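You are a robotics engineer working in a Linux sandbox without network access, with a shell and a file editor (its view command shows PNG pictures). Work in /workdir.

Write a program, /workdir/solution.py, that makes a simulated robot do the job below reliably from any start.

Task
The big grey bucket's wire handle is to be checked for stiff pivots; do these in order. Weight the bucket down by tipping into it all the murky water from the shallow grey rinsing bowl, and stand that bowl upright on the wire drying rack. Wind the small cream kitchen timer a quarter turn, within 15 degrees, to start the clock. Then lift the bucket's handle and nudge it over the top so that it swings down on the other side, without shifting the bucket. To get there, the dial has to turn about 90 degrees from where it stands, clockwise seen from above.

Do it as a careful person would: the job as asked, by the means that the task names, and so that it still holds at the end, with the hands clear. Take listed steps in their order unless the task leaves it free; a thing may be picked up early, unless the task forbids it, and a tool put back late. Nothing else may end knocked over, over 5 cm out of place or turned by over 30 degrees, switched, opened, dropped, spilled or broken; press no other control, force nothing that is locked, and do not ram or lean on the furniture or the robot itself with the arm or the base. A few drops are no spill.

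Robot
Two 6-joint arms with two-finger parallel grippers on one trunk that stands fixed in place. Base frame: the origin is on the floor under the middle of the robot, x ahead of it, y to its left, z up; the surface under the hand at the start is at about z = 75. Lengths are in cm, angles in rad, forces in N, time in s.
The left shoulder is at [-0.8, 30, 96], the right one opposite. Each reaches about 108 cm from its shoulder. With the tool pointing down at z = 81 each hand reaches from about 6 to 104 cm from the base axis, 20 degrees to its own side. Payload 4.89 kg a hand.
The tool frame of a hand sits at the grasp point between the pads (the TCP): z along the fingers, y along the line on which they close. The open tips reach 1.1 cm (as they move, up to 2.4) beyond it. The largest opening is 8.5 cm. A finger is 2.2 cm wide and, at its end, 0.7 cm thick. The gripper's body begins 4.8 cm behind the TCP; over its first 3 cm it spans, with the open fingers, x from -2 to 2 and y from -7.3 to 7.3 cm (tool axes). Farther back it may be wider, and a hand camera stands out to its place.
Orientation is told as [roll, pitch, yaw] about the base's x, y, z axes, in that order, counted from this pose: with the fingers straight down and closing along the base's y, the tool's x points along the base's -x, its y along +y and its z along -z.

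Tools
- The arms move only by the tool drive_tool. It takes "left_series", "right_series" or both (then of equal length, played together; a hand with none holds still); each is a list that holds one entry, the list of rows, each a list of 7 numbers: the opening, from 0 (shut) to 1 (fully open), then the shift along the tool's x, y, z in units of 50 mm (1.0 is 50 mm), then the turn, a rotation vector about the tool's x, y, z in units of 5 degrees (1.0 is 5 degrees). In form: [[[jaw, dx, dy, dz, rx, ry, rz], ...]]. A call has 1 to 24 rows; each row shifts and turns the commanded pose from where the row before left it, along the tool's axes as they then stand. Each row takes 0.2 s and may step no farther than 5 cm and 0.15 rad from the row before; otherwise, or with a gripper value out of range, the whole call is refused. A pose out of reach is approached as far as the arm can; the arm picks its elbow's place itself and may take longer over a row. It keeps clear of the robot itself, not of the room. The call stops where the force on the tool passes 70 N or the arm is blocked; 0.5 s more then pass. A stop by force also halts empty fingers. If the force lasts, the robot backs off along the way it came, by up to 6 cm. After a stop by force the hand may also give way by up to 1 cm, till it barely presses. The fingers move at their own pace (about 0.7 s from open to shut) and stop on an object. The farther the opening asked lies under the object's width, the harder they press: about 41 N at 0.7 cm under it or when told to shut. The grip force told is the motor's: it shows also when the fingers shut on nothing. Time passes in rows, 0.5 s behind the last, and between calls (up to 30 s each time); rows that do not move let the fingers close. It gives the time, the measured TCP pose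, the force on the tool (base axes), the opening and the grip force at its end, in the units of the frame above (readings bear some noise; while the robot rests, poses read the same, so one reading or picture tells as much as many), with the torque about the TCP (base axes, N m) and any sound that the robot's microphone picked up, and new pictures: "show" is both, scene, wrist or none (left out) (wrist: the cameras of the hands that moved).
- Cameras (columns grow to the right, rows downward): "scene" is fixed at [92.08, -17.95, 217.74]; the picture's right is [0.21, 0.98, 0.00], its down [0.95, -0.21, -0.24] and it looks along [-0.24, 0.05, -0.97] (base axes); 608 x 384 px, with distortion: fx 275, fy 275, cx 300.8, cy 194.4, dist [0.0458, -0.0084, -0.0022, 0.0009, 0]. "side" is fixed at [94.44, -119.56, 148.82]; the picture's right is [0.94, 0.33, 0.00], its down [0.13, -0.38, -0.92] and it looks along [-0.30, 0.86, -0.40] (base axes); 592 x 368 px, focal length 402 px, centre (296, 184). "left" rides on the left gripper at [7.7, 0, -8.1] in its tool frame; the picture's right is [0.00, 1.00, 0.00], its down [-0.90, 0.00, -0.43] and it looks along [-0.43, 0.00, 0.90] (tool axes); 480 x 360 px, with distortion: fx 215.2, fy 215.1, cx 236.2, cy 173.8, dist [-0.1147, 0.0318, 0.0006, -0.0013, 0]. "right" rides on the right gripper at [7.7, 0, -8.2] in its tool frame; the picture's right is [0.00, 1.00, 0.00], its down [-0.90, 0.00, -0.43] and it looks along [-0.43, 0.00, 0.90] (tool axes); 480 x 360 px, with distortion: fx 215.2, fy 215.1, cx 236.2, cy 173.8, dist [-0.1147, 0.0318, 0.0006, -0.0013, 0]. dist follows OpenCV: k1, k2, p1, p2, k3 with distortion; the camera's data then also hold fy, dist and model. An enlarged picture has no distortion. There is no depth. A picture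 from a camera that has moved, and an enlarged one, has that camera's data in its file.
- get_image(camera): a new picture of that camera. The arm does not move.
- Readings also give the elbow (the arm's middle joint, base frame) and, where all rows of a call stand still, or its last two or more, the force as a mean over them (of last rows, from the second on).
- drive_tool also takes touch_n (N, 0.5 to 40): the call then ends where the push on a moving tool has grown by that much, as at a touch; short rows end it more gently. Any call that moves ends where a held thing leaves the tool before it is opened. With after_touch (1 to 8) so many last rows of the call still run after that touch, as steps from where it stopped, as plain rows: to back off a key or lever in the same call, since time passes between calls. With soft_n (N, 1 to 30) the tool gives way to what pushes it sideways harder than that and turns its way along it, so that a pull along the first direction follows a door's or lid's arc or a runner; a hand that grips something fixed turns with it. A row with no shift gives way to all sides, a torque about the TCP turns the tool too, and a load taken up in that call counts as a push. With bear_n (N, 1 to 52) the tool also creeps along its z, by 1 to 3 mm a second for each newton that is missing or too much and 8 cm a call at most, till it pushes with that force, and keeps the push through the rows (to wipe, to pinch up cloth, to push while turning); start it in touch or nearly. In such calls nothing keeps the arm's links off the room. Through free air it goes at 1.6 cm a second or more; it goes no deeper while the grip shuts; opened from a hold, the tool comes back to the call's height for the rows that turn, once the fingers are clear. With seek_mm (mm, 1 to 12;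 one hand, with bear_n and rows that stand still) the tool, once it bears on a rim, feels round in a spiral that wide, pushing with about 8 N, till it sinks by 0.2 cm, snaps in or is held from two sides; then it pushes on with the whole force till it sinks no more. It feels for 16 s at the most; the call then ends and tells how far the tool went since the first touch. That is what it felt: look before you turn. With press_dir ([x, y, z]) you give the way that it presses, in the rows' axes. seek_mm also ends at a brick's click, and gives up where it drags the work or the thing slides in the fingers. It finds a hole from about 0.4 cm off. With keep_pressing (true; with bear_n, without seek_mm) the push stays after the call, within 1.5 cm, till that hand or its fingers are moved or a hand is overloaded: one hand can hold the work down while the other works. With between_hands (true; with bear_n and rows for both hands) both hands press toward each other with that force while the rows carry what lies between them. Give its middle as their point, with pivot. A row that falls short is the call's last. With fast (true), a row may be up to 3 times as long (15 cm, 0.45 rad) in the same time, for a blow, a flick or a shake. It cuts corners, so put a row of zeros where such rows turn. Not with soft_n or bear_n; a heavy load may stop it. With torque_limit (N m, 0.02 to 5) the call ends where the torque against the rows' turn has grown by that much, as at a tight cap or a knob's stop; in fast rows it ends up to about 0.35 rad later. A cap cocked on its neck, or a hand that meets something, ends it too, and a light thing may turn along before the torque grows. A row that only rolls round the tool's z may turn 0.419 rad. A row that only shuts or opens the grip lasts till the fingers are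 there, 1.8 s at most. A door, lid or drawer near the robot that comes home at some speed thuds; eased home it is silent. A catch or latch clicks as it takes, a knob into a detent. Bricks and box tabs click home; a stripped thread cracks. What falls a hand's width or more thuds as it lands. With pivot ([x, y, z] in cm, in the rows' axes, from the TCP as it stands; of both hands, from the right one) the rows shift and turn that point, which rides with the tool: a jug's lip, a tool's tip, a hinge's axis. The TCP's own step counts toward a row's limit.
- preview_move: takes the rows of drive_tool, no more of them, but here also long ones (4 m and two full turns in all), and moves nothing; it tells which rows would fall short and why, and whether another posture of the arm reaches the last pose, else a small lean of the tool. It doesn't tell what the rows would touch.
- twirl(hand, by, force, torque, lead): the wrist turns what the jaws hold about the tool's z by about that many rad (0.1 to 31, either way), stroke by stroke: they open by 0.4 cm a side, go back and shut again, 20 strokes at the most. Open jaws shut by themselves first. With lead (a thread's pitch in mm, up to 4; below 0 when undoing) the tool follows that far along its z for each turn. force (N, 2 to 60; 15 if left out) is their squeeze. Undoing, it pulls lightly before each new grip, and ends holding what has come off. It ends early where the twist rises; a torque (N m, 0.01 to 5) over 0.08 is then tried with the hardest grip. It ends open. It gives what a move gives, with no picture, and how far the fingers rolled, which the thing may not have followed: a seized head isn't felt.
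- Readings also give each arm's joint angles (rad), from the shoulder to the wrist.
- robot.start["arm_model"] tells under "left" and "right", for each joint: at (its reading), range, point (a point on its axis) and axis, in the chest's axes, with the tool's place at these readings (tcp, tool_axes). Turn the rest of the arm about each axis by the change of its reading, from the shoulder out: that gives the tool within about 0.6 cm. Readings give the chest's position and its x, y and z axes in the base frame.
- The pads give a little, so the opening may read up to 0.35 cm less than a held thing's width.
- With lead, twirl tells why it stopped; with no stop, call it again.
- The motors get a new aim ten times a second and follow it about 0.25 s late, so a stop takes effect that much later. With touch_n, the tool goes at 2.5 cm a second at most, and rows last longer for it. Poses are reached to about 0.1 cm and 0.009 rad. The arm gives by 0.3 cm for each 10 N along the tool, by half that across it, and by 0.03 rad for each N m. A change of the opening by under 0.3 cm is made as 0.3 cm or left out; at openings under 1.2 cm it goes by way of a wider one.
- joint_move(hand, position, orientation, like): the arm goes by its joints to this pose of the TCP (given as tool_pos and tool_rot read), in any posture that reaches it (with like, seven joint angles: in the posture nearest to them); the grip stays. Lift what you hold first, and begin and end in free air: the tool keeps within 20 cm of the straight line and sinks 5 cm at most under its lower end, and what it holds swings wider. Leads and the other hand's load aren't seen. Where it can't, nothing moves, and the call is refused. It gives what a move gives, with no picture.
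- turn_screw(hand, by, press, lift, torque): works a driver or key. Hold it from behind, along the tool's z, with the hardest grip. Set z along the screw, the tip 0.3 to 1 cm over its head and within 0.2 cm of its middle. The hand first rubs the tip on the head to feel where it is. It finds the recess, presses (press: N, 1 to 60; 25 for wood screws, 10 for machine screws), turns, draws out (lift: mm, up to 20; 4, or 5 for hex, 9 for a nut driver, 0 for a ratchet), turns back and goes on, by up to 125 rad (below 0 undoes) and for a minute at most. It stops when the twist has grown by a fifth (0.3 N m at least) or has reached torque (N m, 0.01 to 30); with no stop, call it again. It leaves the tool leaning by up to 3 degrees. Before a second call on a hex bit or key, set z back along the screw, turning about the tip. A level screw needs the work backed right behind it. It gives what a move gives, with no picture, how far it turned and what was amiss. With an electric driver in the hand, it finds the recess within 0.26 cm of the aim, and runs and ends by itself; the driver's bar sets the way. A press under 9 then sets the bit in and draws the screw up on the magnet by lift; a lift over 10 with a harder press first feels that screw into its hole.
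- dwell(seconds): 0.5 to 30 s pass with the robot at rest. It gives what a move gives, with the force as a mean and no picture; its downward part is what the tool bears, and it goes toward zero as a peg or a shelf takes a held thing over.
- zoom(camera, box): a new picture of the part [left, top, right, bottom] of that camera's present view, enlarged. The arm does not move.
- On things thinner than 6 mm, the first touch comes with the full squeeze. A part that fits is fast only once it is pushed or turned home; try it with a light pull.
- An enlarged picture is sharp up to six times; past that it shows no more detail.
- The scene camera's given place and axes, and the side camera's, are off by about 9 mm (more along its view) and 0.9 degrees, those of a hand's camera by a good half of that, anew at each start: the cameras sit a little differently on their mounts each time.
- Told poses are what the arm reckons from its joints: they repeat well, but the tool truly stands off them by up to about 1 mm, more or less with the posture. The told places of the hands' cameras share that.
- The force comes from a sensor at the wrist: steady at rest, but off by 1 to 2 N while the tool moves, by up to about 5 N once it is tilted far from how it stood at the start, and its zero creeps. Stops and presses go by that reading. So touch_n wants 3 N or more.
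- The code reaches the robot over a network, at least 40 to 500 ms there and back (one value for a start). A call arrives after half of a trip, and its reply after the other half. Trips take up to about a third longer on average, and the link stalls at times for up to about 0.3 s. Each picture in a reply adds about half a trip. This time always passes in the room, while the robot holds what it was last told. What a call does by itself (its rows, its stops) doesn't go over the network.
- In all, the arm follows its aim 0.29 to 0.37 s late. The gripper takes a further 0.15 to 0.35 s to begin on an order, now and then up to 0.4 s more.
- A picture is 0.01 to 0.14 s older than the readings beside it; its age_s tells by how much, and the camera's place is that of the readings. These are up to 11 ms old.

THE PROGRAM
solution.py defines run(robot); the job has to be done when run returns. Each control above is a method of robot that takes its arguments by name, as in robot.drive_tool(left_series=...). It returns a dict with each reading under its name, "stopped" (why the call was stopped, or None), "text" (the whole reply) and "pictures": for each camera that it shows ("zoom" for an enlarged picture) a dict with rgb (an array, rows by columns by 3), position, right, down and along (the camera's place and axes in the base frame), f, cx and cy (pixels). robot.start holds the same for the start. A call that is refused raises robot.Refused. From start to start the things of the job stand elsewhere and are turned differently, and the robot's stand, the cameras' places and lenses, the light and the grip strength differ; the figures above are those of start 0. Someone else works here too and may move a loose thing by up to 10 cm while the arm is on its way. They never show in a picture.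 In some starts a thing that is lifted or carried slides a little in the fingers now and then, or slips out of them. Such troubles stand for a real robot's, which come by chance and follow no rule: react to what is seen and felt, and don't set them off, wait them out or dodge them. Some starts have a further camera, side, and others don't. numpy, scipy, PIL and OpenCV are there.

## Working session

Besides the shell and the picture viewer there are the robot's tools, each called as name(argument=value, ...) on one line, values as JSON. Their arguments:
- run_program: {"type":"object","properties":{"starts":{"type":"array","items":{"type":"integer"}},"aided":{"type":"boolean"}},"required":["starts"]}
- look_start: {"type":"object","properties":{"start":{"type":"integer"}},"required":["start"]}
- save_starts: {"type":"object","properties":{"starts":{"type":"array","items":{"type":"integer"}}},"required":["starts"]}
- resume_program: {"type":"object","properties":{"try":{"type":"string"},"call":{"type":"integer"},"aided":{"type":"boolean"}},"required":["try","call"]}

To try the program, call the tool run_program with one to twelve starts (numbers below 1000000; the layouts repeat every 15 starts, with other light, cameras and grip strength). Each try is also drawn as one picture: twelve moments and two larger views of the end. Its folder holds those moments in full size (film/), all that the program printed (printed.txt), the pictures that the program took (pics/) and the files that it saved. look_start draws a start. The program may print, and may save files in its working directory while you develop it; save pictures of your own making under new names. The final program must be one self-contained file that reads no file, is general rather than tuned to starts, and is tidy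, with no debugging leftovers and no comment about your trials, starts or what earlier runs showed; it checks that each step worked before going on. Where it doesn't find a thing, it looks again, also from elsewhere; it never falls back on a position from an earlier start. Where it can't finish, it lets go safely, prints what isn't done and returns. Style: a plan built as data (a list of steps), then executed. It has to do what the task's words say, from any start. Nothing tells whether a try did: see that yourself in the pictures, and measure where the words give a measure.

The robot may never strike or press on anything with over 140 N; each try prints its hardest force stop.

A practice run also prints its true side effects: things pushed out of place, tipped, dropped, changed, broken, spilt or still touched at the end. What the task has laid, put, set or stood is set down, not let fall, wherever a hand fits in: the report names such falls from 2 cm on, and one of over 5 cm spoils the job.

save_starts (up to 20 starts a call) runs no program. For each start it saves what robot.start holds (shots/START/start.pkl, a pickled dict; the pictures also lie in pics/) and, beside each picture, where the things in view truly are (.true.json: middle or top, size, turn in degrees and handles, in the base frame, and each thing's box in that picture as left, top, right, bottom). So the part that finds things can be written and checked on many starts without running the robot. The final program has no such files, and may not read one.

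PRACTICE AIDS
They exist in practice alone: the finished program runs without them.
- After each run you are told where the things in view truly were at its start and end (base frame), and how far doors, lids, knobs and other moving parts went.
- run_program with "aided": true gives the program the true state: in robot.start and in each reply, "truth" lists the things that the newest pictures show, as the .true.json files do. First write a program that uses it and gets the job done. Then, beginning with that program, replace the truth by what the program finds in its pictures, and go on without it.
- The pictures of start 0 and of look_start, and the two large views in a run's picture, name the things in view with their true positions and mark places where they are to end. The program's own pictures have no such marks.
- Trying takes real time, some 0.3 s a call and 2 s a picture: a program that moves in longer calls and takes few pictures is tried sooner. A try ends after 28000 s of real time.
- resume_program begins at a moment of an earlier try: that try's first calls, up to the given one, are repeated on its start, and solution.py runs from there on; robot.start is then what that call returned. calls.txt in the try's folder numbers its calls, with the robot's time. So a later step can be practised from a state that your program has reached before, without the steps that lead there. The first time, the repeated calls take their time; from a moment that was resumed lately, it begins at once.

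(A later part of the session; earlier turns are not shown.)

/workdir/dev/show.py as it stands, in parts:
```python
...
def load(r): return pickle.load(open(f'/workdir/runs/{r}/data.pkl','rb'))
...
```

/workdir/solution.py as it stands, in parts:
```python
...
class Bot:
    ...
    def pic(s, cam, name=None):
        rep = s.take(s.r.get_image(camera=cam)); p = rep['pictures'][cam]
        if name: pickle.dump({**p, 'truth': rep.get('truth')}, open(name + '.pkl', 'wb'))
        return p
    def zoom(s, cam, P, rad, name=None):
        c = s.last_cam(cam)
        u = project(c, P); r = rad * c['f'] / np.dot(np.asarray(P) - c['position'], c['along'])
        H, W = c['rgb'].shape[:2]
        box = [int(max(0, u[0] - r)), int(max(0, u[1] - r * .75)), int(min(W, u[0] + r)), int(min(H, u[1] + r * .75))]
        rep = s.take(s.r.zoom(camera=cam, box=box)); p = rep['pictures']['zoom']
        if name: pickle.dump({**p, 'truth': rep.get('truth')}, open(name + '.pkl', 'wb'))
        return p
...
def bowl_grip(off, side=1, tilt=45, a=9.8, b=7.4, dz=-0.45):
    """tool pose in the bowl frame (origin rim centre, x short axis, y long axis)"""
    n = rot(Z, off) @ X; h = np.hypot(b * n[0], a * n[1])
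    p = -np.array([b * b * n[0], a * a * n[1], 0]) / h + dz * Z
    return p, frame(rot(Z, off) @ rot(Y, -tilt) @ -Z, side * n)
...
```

View /workdir/pics/a.png

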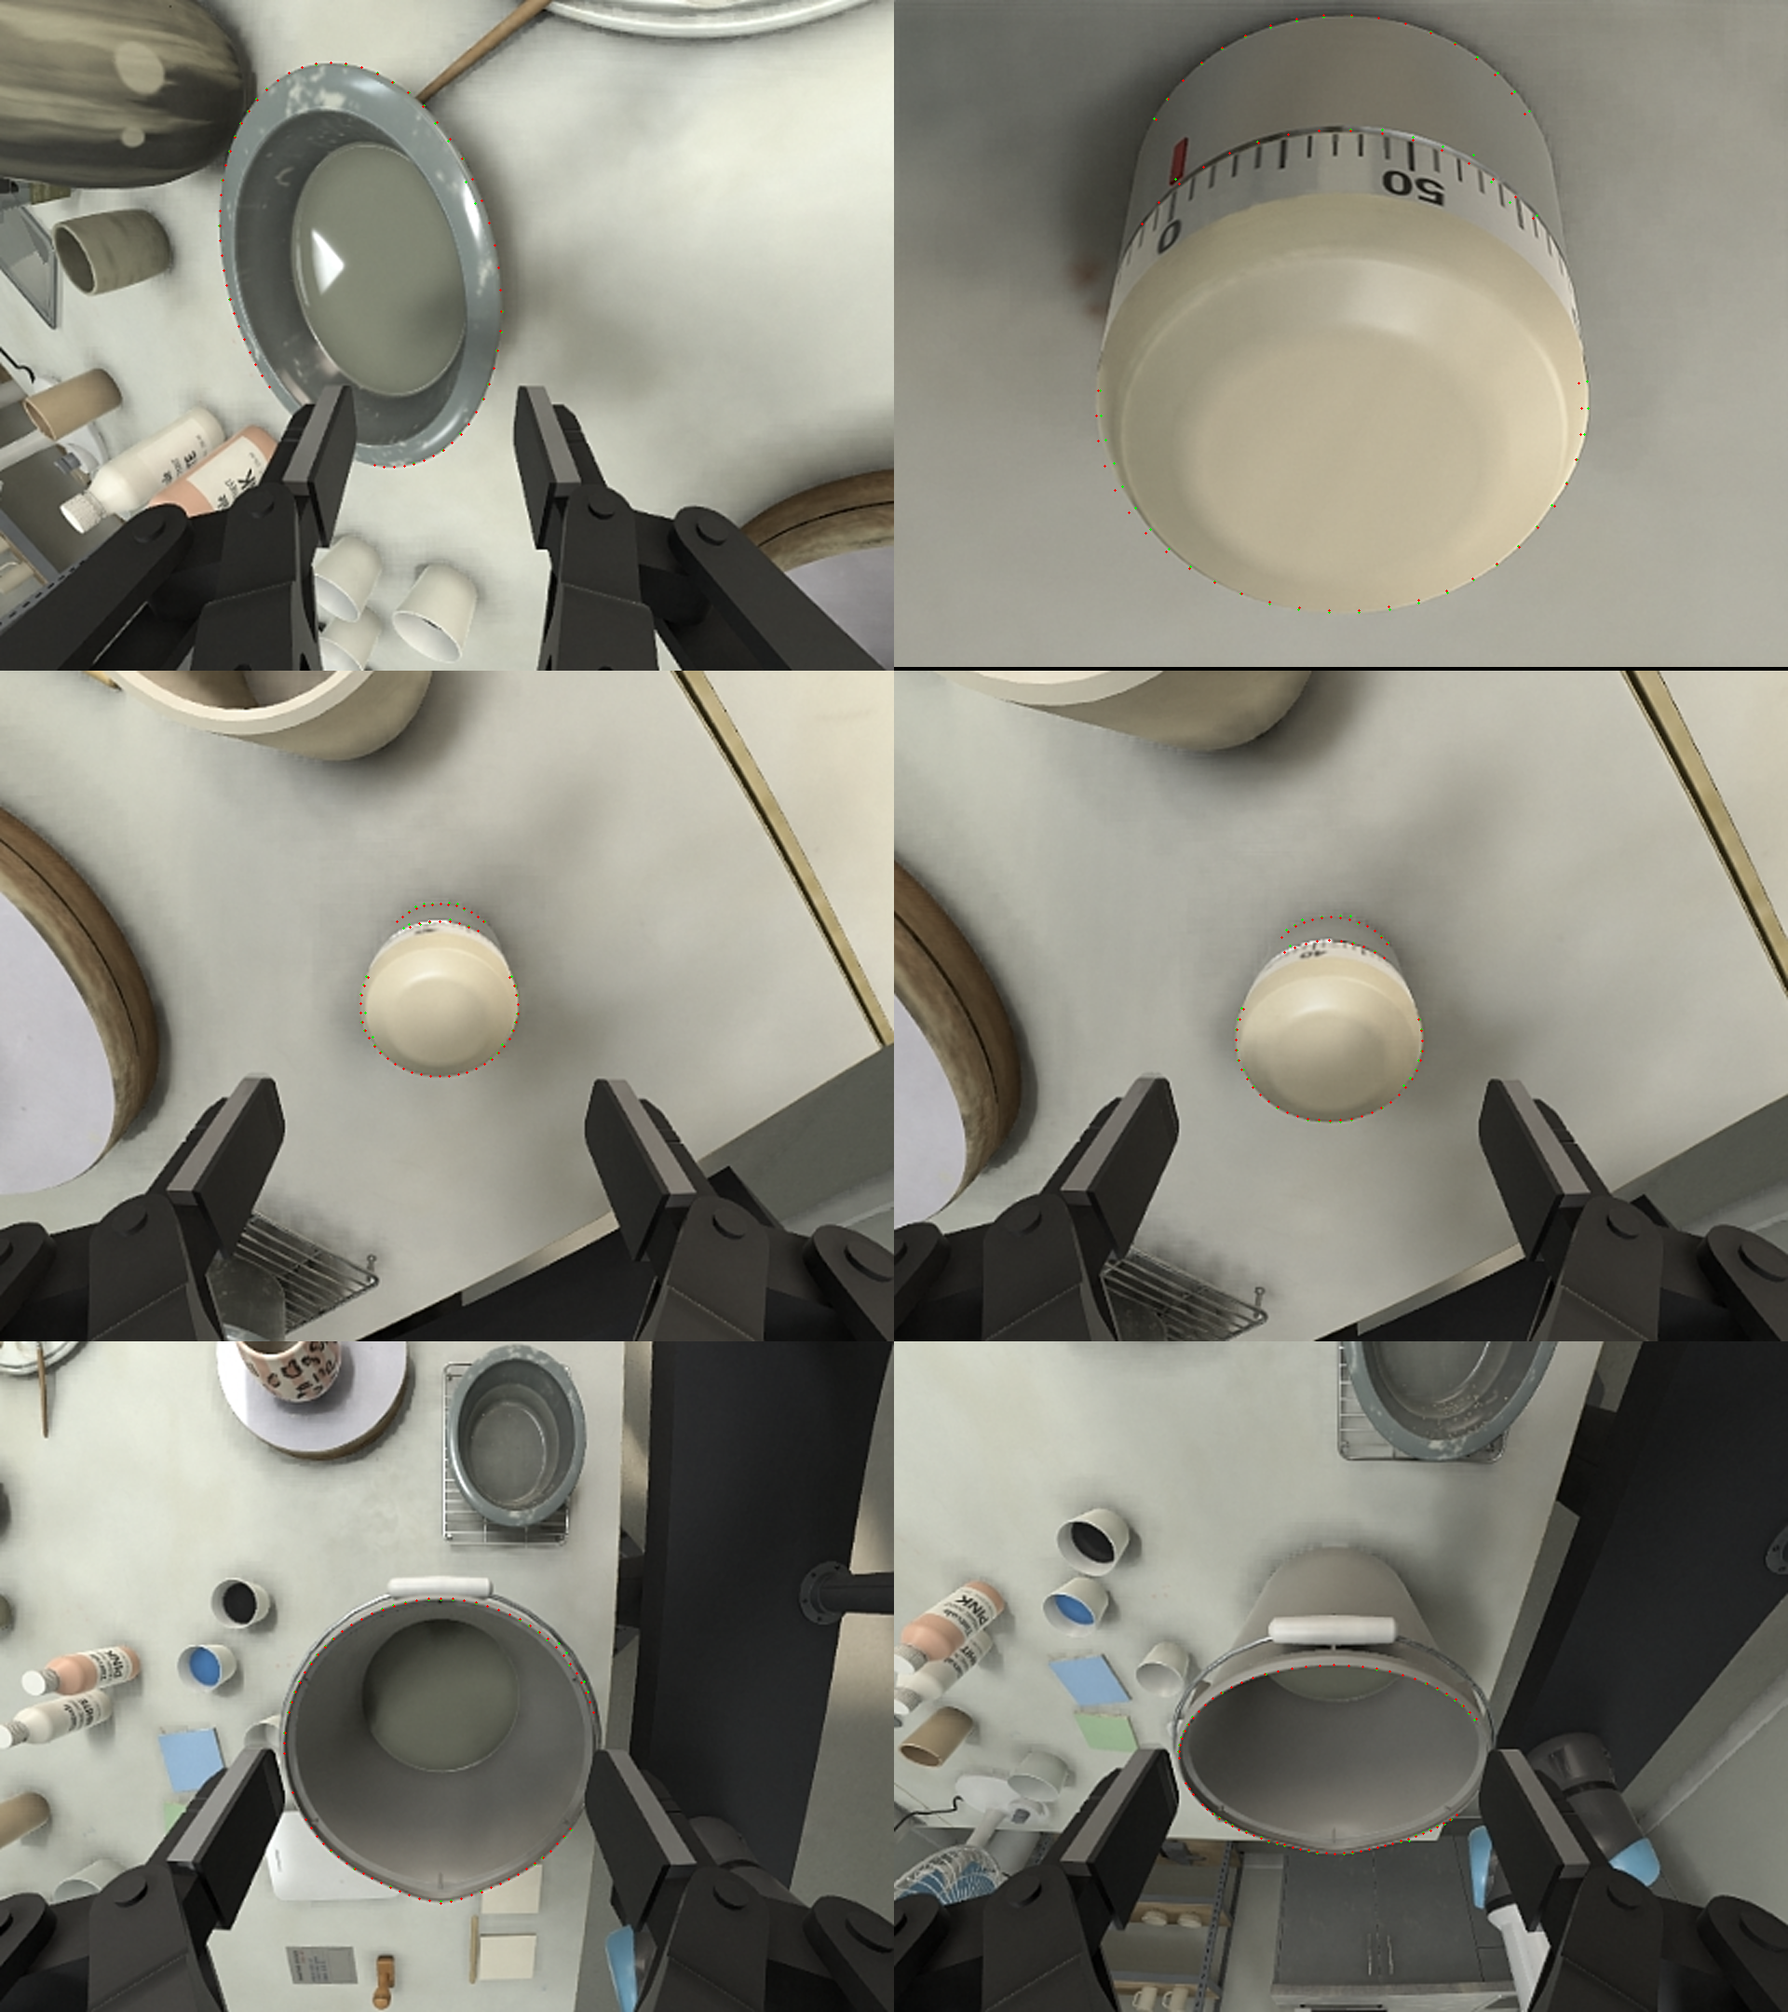

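```bash
cd /workdir/dev; cat > main.py <<'E'
"""Tip the rinsing bowl into the bucket, rack it, wind the timer, swing the bucket's handle over.

Lengths are in cm, angles in degrees. A pose is a pair (position, rotation matrix) in the base frame.
Things are found by laying their known outlines over the pictures of the hand cameras.
"""
from collections import Counter, namedtuple

import cv2
import numpy as np
from scipy.optimize import least_squares
from scipy.spatial.transform import Rotation

X, Y, Z = np.eye(3)
DOWN = np.diag([-1.0, 1.0, -1.0])
TABLE = 75.0
CLEAR = TABLE + 35
REACH = (np.array([20.0, -95.0]), np.array([120.0, 50.0]))
FULL_OPENING = 8.5


class Trouble(Exception):
    """A step did not come out as it should."""


# ---------------------------------------------------------------- geometry

def unit(v):
    v = np.asarray(v, float)
    return v / np.maximum(np.linalg.norm(v, axis=-1, keepdims=True), 1e-9)


def turn(axis, degrees):
    return Rotation.from_rotvec(unit(axis) * np.radians(degrees)).as_matrix()


def rotvec(R):
    return Rotation.from_matrix(R).as_rotvec()


def heading(degrees):
    a = np.radians(degrees)
    return np.stack([np.cos(a), np.sin(a), 0 * a], -1)


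def bearing(v):
    return np.degrees(np.arctan2(v[1], v[0]))


def wrap(degrees):
    return (degrees + 180) % 360 - 180


def frame(z, y):
    z = unit(z)
    y = unit(y - z * (y @ z))
    return np.column_stack([np.cross(y, z), y, z])


def standing(x, y, z, yaw=0.0):
    return np.array([x, y, z], float), turn(Z, yaw)


def yaw_of(pose):
    return bearing(pose[1][:, 0])


def tilt_of(pose):
    return np.degrees(np.arccos(np.clip(pose[1][2, 2], -1, 1)))


def place(pose, points):
    return pose[0] + points @ pose[1].T


def compose(a, b):
    return place(a, b[0]), a[1] @ b[1]


def inverse(pose):
    return -pose[0] @ pose[1], pose[1].T


def shifted(pose, by):
    return pose[0] + by, pose[1]


def raised(pose, height):
    return shifted(pose, max(0, height - pose[0][2]) * Z)


def backed(pose, by):
    return shifted(pose, -by * pose[1][:, 2])


def apart(a, b):
    return np.linalg.norm(a[0] - b[0])


def between(a, b, shares, long_way=False):
    """Poses along the straight way from a to b, turning about the vertical the short or the long way round."""
    x, y, z, w = Rotation.from_matrix(b[1] @ a[1].T).as_quat()
    spin = wrap(2 * np.degrees(np.arctan2(z, w)))
    spin -= long_way * np.copysign(360, spin)
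    lean = rotvec(turn(Z, -spin) @ b[1] @ a[1].T)
    return [(a[0] + s * (b[0] - a[0]), turn(Z, s * spin) @ Rotation.from_rotvec(s * lean).as_matrix() @ a[1])
            for s in shares]


def eased(count):
    s = np.arange(1, count + 1) / count
    return s * s * (3 - 2 * s)


def oval_edge(a, b, direction):
    """The point of an ellipse that lies farthest along a level direction."""
    return direction * [a * a, b * b, 0] / np.hypot(a * direction[0], b * direction[1])


# ---------------------------------------------------------------- the things

# A curve shows as an edge or as a thin line, where the cosine between its outward
# normal and the way to the camera lies within `facing`.
Curve = namedtuple('Curve', 'points tangents line facing', defaults=(False, (-1, 1)))
# `yaws` are the turns worth trying; `extra` curves help to tell a thing but not to measure it.
Shape = namedtuple('Shape', 'name yaws curves extra', defaults=((),))


def ring(a, b, z, count=72, **kind):
    points = heading(np.arange(count) * 360 / count) * np.stack(np.broadcast_arrays(a, b, 0), -1) + z * Z
    return Curve(points, unit(np.roll(points, -1, 0) - np.roll(points, 1, 0)), **kind)


def wires(xs, ys, half_x, half_y, z):
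    """Straight wires along y at each of xs and along x at each of ys."""
    lengthwise = [(x, y, z) for x in xs for y in np.arange(-half_y, half_y + 0.1)]
    crosswise = [(x, y, z) for y in ys for x in np.arange(-half_x, half_x + 0.1)]
    return Curve(np.array(lengthwise + crosswise), np.array([Y] * len(lengthwise) + [X] * len(crosswise)), True)


BOWL_HALF, BOWL_HEIGHT = (8.5, 10.8), 6.4
BOWL_HULL = [(9.0, 11.3, 6.4), (7.0, 9.3, 4.4), (6.5, 8.8, 2.4), (6.0, 8.2, 0.0)]
BOWL = Shape('the bowl', range(0, 180, 10), [ring(8.57, 10.8, 6.15)], [ring(6.7, 8.9, 6.1)])

RACK_HEIGHT = 2.2
RACK = Shape('the rack', range(0, 180, 6), [wires((-8.5, 8.5), (-11.95, 11.95), 7, 10, 2.0)],
             [wires((-2.8, 2.8), np.arange(-10.5, 11, 1.4), 7, 10, 2.0)])

# The bucket's spout points along its -x, and the handle's pivots lie on its y.
BUCKET_HEIGHT, BUCKET_RADIUS = 26.5, 13.55
HANDLE_PIVOT, HANDLE_RADIUS, HANDLE_REST = 24.5, 14.6, 93
GRIP_RADIUS, GRIP_HALF = 0.95, 4.2
RIM = BUCKET_RADIUS + 1.15 * np.clip(1 - np.abs(np.arange(0, 360, 4) - 180) / 32, 0, 1) ** 1.5
BUCKET = Shape('the bucket', range(0, 360, 10), [ring(RIM, RIM, BUCKET_HEIGHT, len(RIM))])

TIMER_RADIUS, TIMER_SEAM, TIMER_HEIGHT = 3.08, 3.47, 6.2
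TIMER = Shape('the timer', [0], [ring(3.0, 3.0, 0.1, 48, facing=(0.1, 1)),
                                 ring(TIMER_RADIUS, TIMER_RADIUS, TIMER_SEAM, 48, line=True, facing=(0.2, 1)),
                                 ring(3.02, 3.02, 5.5, 48, facing=(-1, 0.05))])


# ---------------------------------------------------------------- seeing

CAMERA_PLACE, CAMERA_AIM = np.array([7.7, 0, -8.15]), unit([-0.43, 0, 0.9])
UPRIGHT = np.array([5, 5, 0, 0, 0, 0.5])
ON_RACK = np.array([5, 5, 1, 0.05, 0.05, 0.5])
IN_HAND = np.array([0.3, 0.3, 0.3, 0.1, 0.1, 0.1])
FIXED = np.zeros(6)
SEAT = np.array([0.15, 0.15, 0.4, 0.004, 0.004, 0.004])


def nudged(pose, by, about=np.zeros(3)):
    """The pose after a shift and a turn (rad) in its own axes, about a point of its own."""
    R = Rotation.from_rotvec(by[3:]).as_matrix()
    return compose(pose, (by[:3] + about - R @ about, R))


class Shot:
    """A picture with its camera; `seat` corrects the camera's told pose, and `hand` may stand in its view."""

    def __init__(self, picture, seat=FIXED, hand=None):
        self.tones = np.log(picture['rgb'].astype(np.float32) + 15)
        u, _, vt = np.linalg.svd(np.column_stack([picture[k] for k in ('right', 'down', 'along')]))
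        self.told = np.array(picture['position'], float), u @ vt
        self.focal = np.array([picture['f'], picture.get('fy', picture['f'])])
        self.centre = np.array([picture['cx'], picture['cy']])
        self.distortion = picture.get('dist', np.zeros(5))
        self.fingers = (hand.pose, hand.width) if hand else None
        self.load = None
        self.reseat(seat)

    def reseat(self, seat):
        self.eye, self.axes = nudged(self.told, seat)

    def project(self, points):
        d = (points - self.eye) @ self.axes
        depth = np.maximum(d[..., 2], 0.3 * np.linalg.norm(d, axis=-1))
        x, y = d[..., 0] / depth, d[..., 1] / depth
        k1, k2, p1, p2, k3 = self.distortion
        r2 = x * x + y * y
        g = 1 + r2 * (k1 + r2 * (k2 + r2 * k3))
        bent = [x * g + 2 * p1 * x * y + p2 * (r2 + 2 * x * x), y * g + 2 * p2 * x * y + p1 * (r2 + 2 * y * y)]
        return np.stack(bent, -1) * self.focal + self.centre

    def sample(self, pixels):
        return cv2.remap(self.tones, pixels.astype(np.float32), None, cv2.INTER_LINEAR, borderMode=cv2.BORDER_REPLICATE)

    def crossing(self, points, pose, axis, level):
        """Where the rays to the points cross a plane of the pose's frame, coming from its upper side."""
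        eye, rays = place(inverse(pose), self.eye), (points - self.eye) @ pose[1]
        return eye + rays * (level - eye[axis]) / np.minimum(rays[..., axis, None], -1e-6)

    def shows(self, points):
        pixels = self.project(points)
        clear = np.all((pixels > 3) & (pixels < np.array(self.tones.shape[1::-1]) - 4), -1)
        clear &= (points - self.eye) @ self.axes[:, 2] > 1
        if self.fingers:
            tool, width = self.fingers
            tip = 2.9 - 1.3 * (width / FULL_OPENING) ** 2
            for face in (-1.3, 0, 1.5):
                at = self.crossing(points, tool, 0, face)
                y, z = np.abs(at[..., 1]) - width / 2, at[..., 2]
                outer = np.interp(z, [-7, -4, -2, 2.4], [9 - width / 2, 4.2, 2.0, 1.2])
                clear &= ~((z < tip) & (y < outer) & ((y > -0.5) | (z < -4.6)))
        if self.load:
            for a, b, z in BOWL_HULL:
                at = self.crossing(points, self.load, 2, z)
                clear &= np.hypot(at[..., 0] / a, at[..., 1] / b) > 1
        return clear


def edge_map(shots, plane):
    """Strength and doubled direction of the edges that the shots show in a level plane, and how well it is seen."""
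    edges, seen = np.zeros(plane.shape[:2] + (2,)), np.zeros(plane.shape[:2])
    for shot in shots:
        flat = shot.sample(shot.project(plane))
        gx, gy = (cv2.Sobel(flat, cv2.CV_32F, *order, scale=1 / 8) for order in ((0, 1), (1, 0)))
        xx, yy, xy = (cv2.GaussianBlur(g.mean(-1), (0, 0), 0.8) for g in (gx * gx, gy * gy, gx * gy))
        weight = shot.shows(plane) * np.clip(-2.5 * unit(plane - shot.eye)[..., 2] - 0.8, 0, 1)
        edges += np.dstack([xx - yy, 2 * xy]) * (weight / (xx + yy + 0.02 ** 2))[..., None]
        seen += weight
    return np.dstack([cv2.GaussianBlur(edges, (0, 0), 1.0), seen]).astype(np.float32)


def search(shape, shots, area, base, count, cell=0.3):
    """The likeliest upright poses of a shape with its middle in the area, best first."""
    curves = [*shape.curves, *shape.extra]
    pad = int(max(np.linalg.norm(c.points[:, :2], axis=1).max() for c in curves) / cell) + 3
    xs, ys = (np.arange(area[0][i] - pad * cell, area[1][i] + pad * cell, cell) for i in (0, 1))
    grid = np.stack(np.meshgrid(xs, ys, [base], indexing='ij'), -1)[:, :, 0]
    maps = {z: edge_map(shots, grid + z * Z) for z in {c.points[0, 2] for c in curves}}
    scores = []
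    for yaw in shape.yaws:
        sums = np.zeros((3,) + grid.shape[:2], np.float32)
        for curve in curves:
            rows, cols, _ = np.round(curve.points @ turn(Z, yaw).T / cell).astype(int).T + pad
            tx, ty, _ = turn(Z, yaw) @ curve.tangents.T
            for i, values in enumerate((ty * ty - tx * tx, -2 * tx * ty, 1)):
                kernel = np.zeros((2 * pad + 1,) * 2, np.float32)
                np.add.at(kernel, (rows, cols), values / (len(rows) * len(curves)))
                sums[i] += cv2.filter2D(maps[curve.points[0, 2]][..., i], -1, kernel)
        scores.append(((sums[0] + sums[1]) / (sums[2] + 0.35 * np.sqrt(len(shots))))[pad:-pad, pad:-pad])
    grid, best, best_yaw = grid[pad:-pad, pad:-pad], np.max(scores, 0), np.argmax(scores, 0)
    found = []
    for _ in range(count):
        at = np.unravel_index(best.argmax(), best.shape)
        found.append(standing(*grid[at], shape.yaws[best_yaw[at]]))
        best[np.linalg.norm(grid - grid[at], axis=-1) < 4] = -1
    return found


Trace = namedtuple('Trace', 'shot points pixels across weight')


def trace(curve, pose, shot, reach):
    """Where a shot shows a curve, looked for about `reach` cm to both sides of where the pose puts it."""
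    facing = np.sum(unit(place(inverse(pose), shot.eye) - curve.points) * np.cross(curve.tangents, Z), -1)
    keep = shot.shows(place(pose, curve.points)) & (facing >= curve.facing[0]) & (facing <= curve.facing[1])
    if keep.sum() < 4:
        return None
    points = curve.points[keep]
    pixels = shot.project(place(pose, points))
    along = unit(shot.project(place(pose, points + 0.1 * curve.tangents[keep])) - pixels)
    across = along[:, ::-1] * [1, -1]
    scale = shot.focal[0] / np.linalg.norm(place(pose, points) - shot.eye, axis=1)
    step = max(0.5, np.median(scale) / 40)
    span = np.maximum(reach * scale, 3 * step)
    half = int(span.max() / step) + 3
    offsets = np.arange(-half, half + 1) * step
    section = pixels[:, None] + offsets[:, None] * across[:, None]
    profile = np.mean([shot.sample(section + s * step * along[:, None]) for s in (-4, -2, 0, 2, 4)], 0)
    if curve.line:
        change = profile - (np.roll(profile, 3, 1) + np.roll(profile, -3, 1)) / 2
    else:
        change = np.roll(profile, 1, 1) - np.roll(profile, -1, 1)
    strength = np.linalg.norm(change, axis=-1)
    strength[:, :3] = strength[:, -3:] = 0
    at = np.clip((strength * np.exp(-(offsets / span[:, None]) ** 2)).argmax(1), 1, 2 * half - 1)
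    before, peak, after = (strength[np.arange(len(at)), at + i] for i in (-1, 0, 1))
    shift = offsets[at] + step * np.clip((after - before) / np.maximum(4 * peak - 2 * before - 2 * after, 1e-6), -1, 1)
    weight = np.clip(peak / 0.08, 0, 1) * (peak >= np.maximum(before, after))
    return Trace(shot, points, pixels + shift[:, None] * across, across / np.maximum(1, scale / 8)[:, None], weight)


Fit = namedtuple('Fit', 'poses quality seat')


def fit(things, shots, leeway=UPRIGHT, seat=None, about=np.zeros(3), reaches=(1.5, 1.0, 0.6, 0.4)):
    """Draw things [(shape, pose)] onto their outlines, each within the leeway; given a seat, correct that too.

    The quality of a thing is the share of its visible outline that the shots bear out.
    """
    scales = np.concatenate([leeway] * len(things) + [FIXED if seat is None else SEAT])
    free = scales > 0

    def unpack(x):
        changes = np.zeros(len(scales))
        changes[free] = x * scales[free]
        *moves, reseat = changes.reshape(-1, 6)
        if seat is not None:
            reseat = seat + reseat
            for shot in shots:
                shot.reseat(reseat)
        return [nudged(pose, move, about) for (_, pose), move in zip(things, moves)], reseat

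    def misses(x):
        poses = unpack(x)[0]
        return np.concatenate([np.sum((t.shot.project(place(poses[i], t.points)) - t.pixels) * t.across, 1)
                               for i, t in traces])

    x = np.zeros(free.sum())
    for reach in reaches:
        poses, new_seat = unpack(x)
        traces = [(i, t) for i, (shape, _) in enumerate(things) for curve in shape.curves for shot in shots
                  if (t := trace(curve, poses[i], shot, reach))]
        if not traces:
            return Fit(poses, [0] * len(things), new_seat)
        weights = np.concatenate([t.weight for _, t in traces])
        x = least_squares(lambda x: np.r_[misses(x) * weights, x], x, loss='cauchy', f_scale=1.5 * reach, max_nfev=12).x
    owners = np.concatenate([[i] * len(t.weight) for i, t in traces])
    hits = weights * (np.abs(misses(x)) < 0.8)
    poses, new_seat = unpack(x)
    return Fit(poses, [hits[owners == i].sum() / ((owners == i).sum() + 10) for i in range(len(things))], new_seat)


def candidates(shape, shots, area, base=TABLE, count=3, leeway=UPRIGHT):
    """[(quality, pose)] of what may be the shape in the area, best first."""
    fits = [fit([(shape, pose)], shots, leeway) for pose in search(shape, shots, area, base, count)]
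    return sorted(((f.quality[0], f.poses[0]) for f in fits), key=lambda c: -c[0])


def around(pose, radius=13):
    return pose[0][:2] - radius, pose[0][:2] + radius


def refind(shape, pose, shots, least=0.35, leeway=UPRIGHT):
    """The pose of a thing that stood at `pose` and may since have been moved; None if the shots don't show it."""
    stayed = fit([(shape, pose)], shots, leeway)
    quality, moved = candidates(shape, shots, around(pose), pose[0][2], 2, leeway)[0]
    if quality > max(least, stayed.quality[0] + 0.08):
        return moved
    return stayed.poses[0] if stayed.quality[0] > least else None


def creaminess(pose, shots):
    """How much warmer and no darker than the table around it a timer's top would be."""
    spots = np.array([heading(np.arange(0, 360, 30)) * r + z * Z for r, z in ((1.3, TIMER_HEIGHT), (6.5, 0))]) + pose[0]
    marks = []
    for shot in shots:
        if shot.shows(spots[0]).all():
            top, table = np.median(shot.sample(shot.project(spots)), 1)
            lead = top - table
            marks.append(min(lead[0] - lead[2], 0.15) + min(lead.mean(), 0) - max(lead[0] - lead[1] - 0.12, 0))
    return np.median(marks) if marks else -1


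Band = namedtuple('Band', 'ink red weight')


def unroll(shot, timer):
    """The side of the timer, degree by degree: the ink on the dial's band, the red below it, how well each is seen."""
    outward = heading(np.arange(360.0))
    heights = TIMER_SEAM + np.r_[np.linspace(-0.55, -0.2, 6), np.linspace(0.15, 1.1, 20)]
    points = timer[0] + TIMER_RADIUS * outward + heights[:, None, None] * Z
    tones = shot.sample(shot.project(points))
    facing = outward @ unit((shot.eye - timer[0]) * [1, 1, 0])
    weight = np.clip((facing - 0.5) * 5, 0, 1) * shot.shows(points).all(0)
    grey = np.tile(tones[6:].mean(-1), 2)
    ink = cv2.morphologyEx(np.roll(grey, 180, 1), cv2.MORPH_BLACKHAT, np.ones((1, 15)))[:, 180:540]
    red = (tones[:6] @ [1, -0.5, -0.5]).mean(0)
    return Band(ink, red - np.median(red[facing > 0.5]), weight)


def merge(bands):
    weight = sum(b.weight for b in bands)
    shares = [b.weight / np.maximum(weight, 1e-6) for b in bands]
    return Band(sum(b.ink * s for b, s in zip(bands, shares)), sum(b.red * s for b, s in zip(bands, shares)),
                np.minimum(weight, 1))


def tick_strength(band):
    """Share of the ink's variation that comes as one tick a minute."""
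    ticks = band.ink[:4].mean(0)
    ticks = (ticks - ticks @ band.weight / max(band.weight.sum(), 1)) * band.weight
    wave = abs(ticks @ np.exp(2j * np.pi * np.arange(360) / 6))
    return wave / np.sqrt((ticks @ ticks + 0.02) * (band.weight @ band.weight + 1))


def red_mark(band):
    """Bearing of the pointer on the timer's base, or None."""
    red = band.red * (band.weight > 0.3)
    near = np.arange(-5, 6) + red.argmax()
    return np.average(near, weights=np.maximum(red[near % 360], 0) ** 2) if red.max() > 0.15 else None


def dial_turn(before, after):
    """How far the dial went clockwise against the pointer between two bands, and how well they match there."""
    def likeness(shift):
        weight = np.broadcast_to(after.weight * np.roll(before.weight, -shift), after.ink.shape).ravel() + 1e-9
        c = np.cov(after.ink.ravel(), np.roll(before.ink, -shift, 1).ravel(), aweights=weight)
        return c[0, 1] / np.sqrt(c[0, 0] * c[1, 1] + 1e-12)

    shift = max(range(360), key=likeness)
    return wrap(shift - (red_mark(before) - red_mark(after))), likeness(shift)


def handle_contrast(shot, bucket, side):
    """How much brighter than all around it the handle's white grip is, if it rests toward the bearing `side`."""
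    out = heading(side)
    along = np.cross(Z, out)
    middle = bucket[0] + HANDLE_PIVOT * Z + HANDLE_RADIUS * turn(along, HANDLE_REST) @ Z
    across = unit(np.cross(along, middle - shot.eye))

    def brightness(lengths, widths):
        points = np.array([[middle + a * along + b * across for a in lengths] for b in widths])
        return np.median(shot.sample(shot.project(points)).mean(-1)) if shot.shows(points).mean() > 0.7 else np.nan

    body = np.linspace(-3, 3, 7)
    ends = [brightness(s * np.array([4.9, 5.3]), (-0.6, 0.6)) for s in (-1, 1)]
    flanks = [brightness(body, s * np.array([1.35, 1.6])) for s in (-1, 1)]
    return np.nan_to_num(brightness(body, (-0.5, 0, 0.5)) - np.max(ends + flanks))


def viewpoint(target, distance, azimuth, dip):
    """The tool pose from which its camera looks at a point, along a bearing and so far below the level."""
    aim = turn(Z, azimuth) @ turn(Y, dip) @ X
    R = frame(aim, heading(azimuth + 90)) @ frame(CAMERA_AIM, Y).T
    return np.asarray(target, float) - distance * aim - R @ CAMERA_PLACE, R


# ---------------------------------------------------------------- moving

class Hand:
    """One arm with its gripper and camera; `load` is the held bowl's pose in the tool frame."""

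    def __init__(self, robot, side):
        self.robot, self.side = robot, side
        self.jaw, self.seat, self.load = 1.0, FIXED, None
        self.read(robot.start)

    def read(self, reply):
        self.pose = (np.array(reply[f'{self.side}_tool_pos'], float),
                     Rotation.from_euler('xyz', reply[f'{self.side}_tool_rot']).as_matrix() @ DOWN)
        self.width = reply[f'{self.side}_grip_width']
        self.force = np.array(reply[f'{self.side}_contact_force'], float)
        if self.load and self.width < 0.5:
            self.load = None
            raise Trouble('the bowl slipped out of the fingers')
        return reply

    def rows(self, way, step, swing):
        rows, (p, R) = [], self.pose
        for goal, attitude in way:
            spin = rotvec(R.T @ attitude)
            count = max(1, int(np.ceil(max(np.linalg.norm(goal - p) / step, np.degrees(np.linalg.norm(spin)) / swing))))
            for _ in range(count):
                rows.append([float(v) for v in (self.jaw, *(goal - p) @ R / count / 5, *np.degrees(spin) / count / 5)])
                R = R @ Rotation.from_rotvec(spin / count).as_matrix()
            p = goal
        return rows

    def drive(self, rows, **options):
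        return self.read(self.robot.drive_tool(**{f'{self.side}_series': [rows]}, **options))['stopped']

    def reaches(self, way):
        try:
            reply = self.robot.preview_move(**{f'{self.side}_series': [self.rows(way, 200, 170)]})
        except self.robot.Refused:
            return False
        return 'every row is in reach' in reply['text']

    def feel(self, way, step=4.5, **options):
        """Follow the way; tell why it was cut short, if it was."""
        rows = self.rows(way, step, 8)
        for first in range(0, len(rows), 24):
            if stopped := self.drive(rows[first:first + 24], **options):
                return stopped
        return None

    def move(self, way, step=4.5, **options):
        stopped = self.feel(way, step, **options)
        if apart(self.pose, way[-1]) > 0.8 or np.linalg.norm(rotvec(self.pose[1].T @ way[-1][1])) > 0.06:
            raise Trouble(f'the {self.side} hand did not get where it was sent ({stopped or "out of reach"})')

    def route(self, goal, floor, then):
        """A way to the goal that crosses at the floor's height or above and leaves `then` in reach, or None."""
        start, end = raised(self.pose, floor), raised(goal, floor)
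        for long_way in (False, True):
            way = [start, *between(start, end, (1 / 3, 2 / 3, 1), long_way), goal]
            if self.reaches(way + then):
                return way
        return None

    def travel(self, goal, floor=CLEAR, then=()):
        """Go to the goal if there is a route, and tell whether there was."""
        way = self.route(goal, floor, list(then))
        if way:
            self.move(way)
        return bool(way)

    def grip(self, jaw):
        self.jaw = jaw
        self.drive([[jaw, 0, 0, 0, 0, 0, 0]])

    def weigh(self, seconds):
        self.read(self.robot.dwell(seconds=seconds))
        return -self.force[2]

    def look(self):
        return Shot(self.read(self.robot.get_image(camera=self.side))['pictures'][self.side], self.seat, self)

    def zoom(self, shot, point, radius):
        """An enlarged picture of what a shot from the present pose shows around a point."""
        size = np.array(shot.tones.shape[1::-1])
        half = np.minimum(np.maximum(radius * shot.focal / np.linalg.norm(point - shot.eye), size / 12), size / 2)
        middle = np.clip(shot.project(point), half, size - half)
        box = [int(v) for v in (*(middle - half), *(middle + half))]
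        return Shot(self.read(self.robot.zoom(camera=self.side, box=box))['pictures']['zoom'], self.seat, self)

    def holding(self, bowl):
        """The tool pose that puts the held bowl at a pose."""
        return compose(bowl, inverse(self.load))

    def bowl(self):
        return compose(self.pose, self.load)


# ---------------------------------------------------------------- the job

# Views as (point looked at, distance, bearing, dip); the second round is for what the first doesn't find.
SURVEY = [[((47, 2, TABLE + 20), 45, 80, 72), ((50, -25, TABLE), 58, 0, 85), ((45, -45, TABLE), 52, -75, 65),
           ((48, -12, TABLE), 58, -145, 62), ((88, -20, TABLE), 52, -65, 65), ((100, -20, TABLE), 48, 0, 60)],
          [((80, 15, TABLE), 58, 45, 60), ((70, -20, TABLE), 60, 20, 75), ((80, -60, TABLE), 55, -30, 65),
           ((40, -65, TABLE), 55, -110, 70), ((40, -10, TABLE), 60, 130, 70)]]
REST = {'left': (np.array([5.0, 92, TABLE + 55]), turn(Z, 100) @ DOWN),
        'right': (np.array([42.0, -38, TABLE + 42]), DOWN)}
BOWL_JAW, BOWL_LEAN, BOWL_DEPTH = 0.55, 25, 2.05
POUR_TILT = 105
DIAL_JAW, DIAL_PRESS = 0.6, 9
QUARTER_TURN, RUN_DOWN = 90, 5


class Job:
    """The hands, and all that is known so far."""

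    def __init__(self, robot):
        self.robot = robot
        self.left, self.right = Hand(robot, 'left'), Hand(robot, 'right')
        self.survey = []
        self.scene_seat = FIXED
        self.bowl = self.bucket = self.rack = self.timer = None
        self.dial_at_start = None
        self.handle_side = None
        self.done = set()

    def scene(self):
        return Shot(self.robot.get_image(camera='scene')['pictures']['scene'], self.scene_seat)


def rest(hand):
    """Take a hand up and out of the way; the left one swings out round its shoulder."""
    if hand.side == 'left' and hand.pose[0][1] < 40:
        hand.travel((np.array([40.0, 50, TABLE + 55]), turn(Z, 40) @ DOWN))
    if not hand.travel(REST[hand.side]):
        raise Trouble(f'the {hand.side} arm has no way to its rest')


def make_room(job):
    rest(job.left)


def survey_table(job):
    """Find the bowl, the bucket and the rack, and from their outlines how the right camera really sits."""
    hand, shapes = job.right, (BOWL, BUCKET, RACK)
    job.survey = shots = [hand.look()]
    for views in SURVEY:
        shots += [hand.look() for view in views if hand.travel(viewpoint(*view))]
        found = fit([(shape, candidates(shape, shots, REACH)[0][1]) for shape in shapes], shots, seat=FIXED)
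        found = fit(list(zip(shapes, found.poses)), shots, seat=found.seat, reaches=(1.0, 0.6, 0.4))
        missing = [shape.name for shape, quality in zip(shapes, found.quality) if quality < 0.35]
        if not missing:
            hand.seat = found.seat
            job.bowl, job.bucket, job.rack = found.poses
            job.scene_seat = fit(list(zip(shapes, found.poses)), [job.scene()], FIXED, FIXED, reaches=(4, 3, 2, 1, 0.6)).seat
            return
    raise Trouble(' and '.join(missing) + ' not found')


def find_again(job, shape, pose, azimuth=0, **options):
    """Where a thing stands now: from here, else from above it and from other sides."""
    hand = job.right
    found = refind(shape, pose, [hand.look()], **options)
    for side, dip in ((0, 65), (-60, 65), (60, 65), (0, 50)):
        if not found and hand.travel(raised(viewpoint(pose[0], 50, azimuth + side, dip), CLEAR)):
            found = refind(shape, pose, [hand.look()], **options)
    if not found:
        raise Trouble(f'{shape.name} is no longer to be seen')
    return found


def bowl_grasp(bowl, azimuth):
    """The tool pose with the fingers round the flange, leaning in toward the bowl's middle along a bearing."""
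    inward = heading(azimuth)
    edge = place(bowl, (BOWL_HEIGHT - 0.45) * Z - oval_edge(7.4, 9.8, inward @ bowl[1]))
    return backed((edge, frame(turn(heading(azimuth + 90), -BOWL_LEAN) @ -Z, -inward)), -BOWL_DEPTH)


def lifted(bowl):
    """Where the bowl goes first: up, and a little toward the robot, where the arm has more reach."""
    return shifted(bowl, 22 * Z - 8 * (bowl[0][0] > 70) * X)


def watch_load(hand):
    """Look how the bowl now lies in the fingers."""
    shot, bowl = hand.look(), hand.bowl()
    about, hinge = inverse(hand.load)[0], hand.load[1][0]
    fits = [fit([(BOWL, nudged(bowl, np.r_[0, 0, 0, np.radians(sag) * hinge], about))], [shot], IN_HAND, about=about)
            for sag in (0, -6, 6, -13, 13)]
    best = max(fits, key=lambda f: f.quality[0])
    if best.quality[0] > 0.35:
        hand.load = compose(inverse(hand.pose), best.poses[0])
    shot.load = hand.bowl()
    return shot


def carry(hand, goal, rows):
    """Take the bowl to a pose with a soft start and stop, and see how it lies then."""
    hand.move([hand.holding(pose) for pose in between(hand.bowl(), goal, eased(rows))])
    return watch_load(hand)


def seek_bowl(job):
    """Look all over the table and the rack for a bowl that is not where it was left."""
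    hand = job.right
    shots = [hand.look() for view in SURVEY[0] if hand.travel(viewpoint(*view))]
    quality, bowl = max(candidates(BOWL, shots, REACH)[0], candidates(BOWL, shots, around(job.rack, 8), TABLE + RACK_HEIGHT)[0],
                        key=lambda c: c[0])
    if quality < 0.4:
        raise Trouble('the bowl is not to be seen standing upright')
    return bowl


def take_bowl(job):
    hand = job.right
    hand.jaw = BOWL_JAW
    bowl, job.bowl = job.bowl or seek_bowl(job), None
    gaps = [(7, 4), (5.5, 0)]
    for _ in range(6):
        away = bearing(bowl[0] - [0, -42, 0]) if bowl[0][0] > 70 else -170
        across = away + wrap(2 * (yaw_of(bowl) - away)) / 2
        back, up = gaps[0]
        for azimuth in across + np.array([5, -5, -20, 20, -35, 35, -50]):
            grasp = bowl_grasp(bowl, azimuth)
            onward = [grasp, shifted(grasp, 3 * Z), shifted(grasp, lifted(bowl)[0] - bowl[0])]
            hover = shifted(backed(grasp, back), up * Z)
            near = apart(hand.pose, hover) < 7
            if hand.travel(hover, hover[0][2] if near else TABLE + 27 + 8 * (bowl[0][0] < 85), onward):
                break
        else:
            raise Trouble('the bowl is out of reach')
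        aimed, bowl = bowl, find_again(job, BOWL, bowl)
        gaps = gaps[1:] if apart(aimed, bowl) < 1.5 and apart(hand.pose, hover) < 1 else [(7, 4), (5.5, 0)]
        if not gaps:
            break
    else:
        raise Trouble('the bowl does not stay put')
    grasp = bowl_grasp(bowl, azimuth)
    hand.move([backed(grasp, 4.5), grasp], 1, touch_n=5)
    hand.grip(0)
    if not 0.9 < hand.width < 2.4:
        raise Trouble("the fingers did not close on the bowl's flange")
    job.bowl, hand.load = bowl, compose(inverse(hand.pose), bowl)
    carry(hand, shifted(bowl, 3 * Z), 7)
    if hand.bowl()[0][2] < bowl[0][2] + 1:
        raise Trouble('the bowl did not come up with the hand')


HAND_CORNERS = np.array([(x, y, z) for x in (5, 11) for y in (-3, 3) for z in (-6, -11)])


def pouring(hand, bucket, azimuth, side, tilt):
    """The bowl's pose with its lip over the bucket's middle, tipped toward one side of where the fingers point."""
    grip_bearing = bearing(-hand.load[1][1])
    toward = heading(grip_bearing + side)
    R = turn(Z, azimuth - grip_bearing) @ turn(np.cross(Z, toward), tilt)
    lip = oval_edge(*BOWL_HALF, toward) + BOWL_HEIGHT * Z
    corners = np.vstack([lip, oval_edge(5.5, 7.8, toward), place(inverse(hand.load), HAND_CORNERS)])
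    drop = ((lip - corners) @ R[2]).max()
    return bucket[0] + (BUCKET_HEIGHT + 3 + drop) * Z - R @ lip, R


def tip_water(job):
    hand = job.right
    level = standing(*hand.bowl()[0], yaw_of(hand.bowl()))
    if level[0][2] < TABLE + 15:
        level = lifted(level)
        carry(hand, level, 14)
    gate = job.bucket[0] + 30 * unit((level[0] - job.bucket[0]) * [1, 1, 0]) + (BUCKET_HEIGHT + 4.5) * Z
    shot = carry(hand, (gate, turn(Z, 15 - bearing(hand.pose[1][:, 1] * -1)) @ level[1]), 16)
    bucket = refind(BUCKET, job.bucket, [job.scene()], 0.25)
    if bucket and apart(bucket, job.bucket) > 2.5:
        job.bucket = bucket
    for azimuth, side in ((-5, -75), (10, -75), (-20, -75), (10, -55), (30, -75), (-40, -20), (0, 0)):
        tilts = np.linspace(0, POUR_TILT, 6)
        if hand.reaches([hand.holding(pouring(hand, job.bucket, azimuth, side, t)) for t in tilts]):
            break
    else:
        raise Trouble('the arm cannot tip the bowl over the bucket')
    shot = carry(hand, pouring(hand, job.bucket, azimuth, side, 0), 18)
    below = refind(BUCKET, job.bucket, [shot], 0.25)
    if not (bucket or below):
        raise Trouble('the bucket is no longer to be seen')
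    full = hand.weigh(1)

    def tip(start, end, rows):
        hand.move([hand.holding(pouring(hand, job.bucket, azimuth, side, t)) for t in np.linspace(start, end, rows + 1)[1:]])

    for start, end, rows in ((0, 40, 20), (40, 75, 18), (75, POUR_TILT, 12)):
        tip(start, end, rows)
        watch_load(hand)
    weights = [hand.weigh(1.5), hand.weigh(1.5)]
    while abs(weights[-1] - weights[-2]) > 0.2 and len(weights) < 6:
        weights.append(hand.weigh(1.5))
    steepest = tilt_of(hand.bowl())
    tip(POUR_TILT, 0, 22)
    empty = hand.weigh(1)
    print(f'bowl tipped to {steepest:.0f} degrees, about {100 * (full - empty):.0f} ml poured')
    if steepest < 92:
        raise Trouble('the bowl was not tipped far enough to be empty')


def set_down(hand, bowl):
    """Lower the bowl from just above a pose till it stands, let go and draw back."""
    carry(hand, shifted(bowl, 2.5 * Z), 8)
    for _ in range(3):
        touched = hand.feel([hand.holding(shifted(bowl, -1.0 * Z))], 0.2, touch_n=3)
        if hand.bowl()[0][2] < bowl[0][2] + 0.9:
            break
    else:
        raise Trouble('something is in the way under the bowl')
    if not touched:
        raise Trouble('the bowl found nothing to stand on')
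    let_go(hand)


def let_go(hand):
    hand.load = None
    hand.grip(max(BOWL_JAW, hand.jaw))
    hand.move([backed(hand.pose, 6), shifted(backed(hand.pose, 7), 12 * Z)], 1.5)


def rack_bowl(job):
    hand = job.right
    watch_load(hand)
    grip_bearing = bearing(-hand.load[1][1])
    for _ in range(4):
        rack = job.rack
        away = (rack[0] - job.bucket[0]) * [1, 1, 0]
        aside = unit(away) * np.clip(33 - np.linalg.norm(away), 0, 6)
        for yaw in sorted(yaw_of(rack) + np.array([0, 180]), key=lambda a: heading(a + grip_bearing)[0]):
            goal = standing(*rack[0][:2], TABLE + RACK_HEIGHT, yaw)
            way = [hand.holding(shifted(goal, by)) for by in (aside + 24 * Z, aside + 8 * Z, 4 * Z, 0 * Z)]
            if hand.travel(way[0], CLEAR, way[1:]):
                break
        else:
            raise Trouble('the rack is out of reach')
        seen = refind(RACK, rack, [watch_load(hand)], 0.3) or refind(RACK, rack, [job.scene()], 0.3)
        if not seen or apart(seen, rack) < 1.5:
            break
        job.rack = seen
    carry(hand, shifted(goal, aside + 8 * Z), 10)
    set_down(hand, goal)
    job.bowl = None
    job.bowl = find_again(job, BOWL, goal, -170, leeway=ON_RACK)
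    if apart(job.bowl, goal) > 2.5 or tilt_of(job.bowl) > 6:
        raise Trouble('the bowl does not stand squarely on the rack')


def read_band(hand, timer):
    """Look closely at the timer from where the hand is: its pose and its band."""
    shot = hand.look()
    timer = refind(TIMER, timer, [shot], 0.25) or timer
    close = hand.zoom(shot, timer[0] + 3.5 * Z, 5.5)
    timer = fit([(TIMER, timer)], [close], reaches=(0.8, 0.4, 0.2)).poses[0]
    return timer, unroll(close, timer)


def find_timer(job):
    """Of the small round things on the table, the timer is the one with minute ticks round it."""
    hand, shots = job.right, job.survey
    for views in ([], SURVEY[0], SURVEY[1]):
        shots = [hand.look() for view in views if hand.travel(viewpoint(*view))] or shots
        rounds = candidates(TIMER, shots, REACH, count=10)
        rounds.sort(key=lambda c: -c[0] - 2 * creaminess(c[1], shots))
        for _, pose in rounds[:3]:
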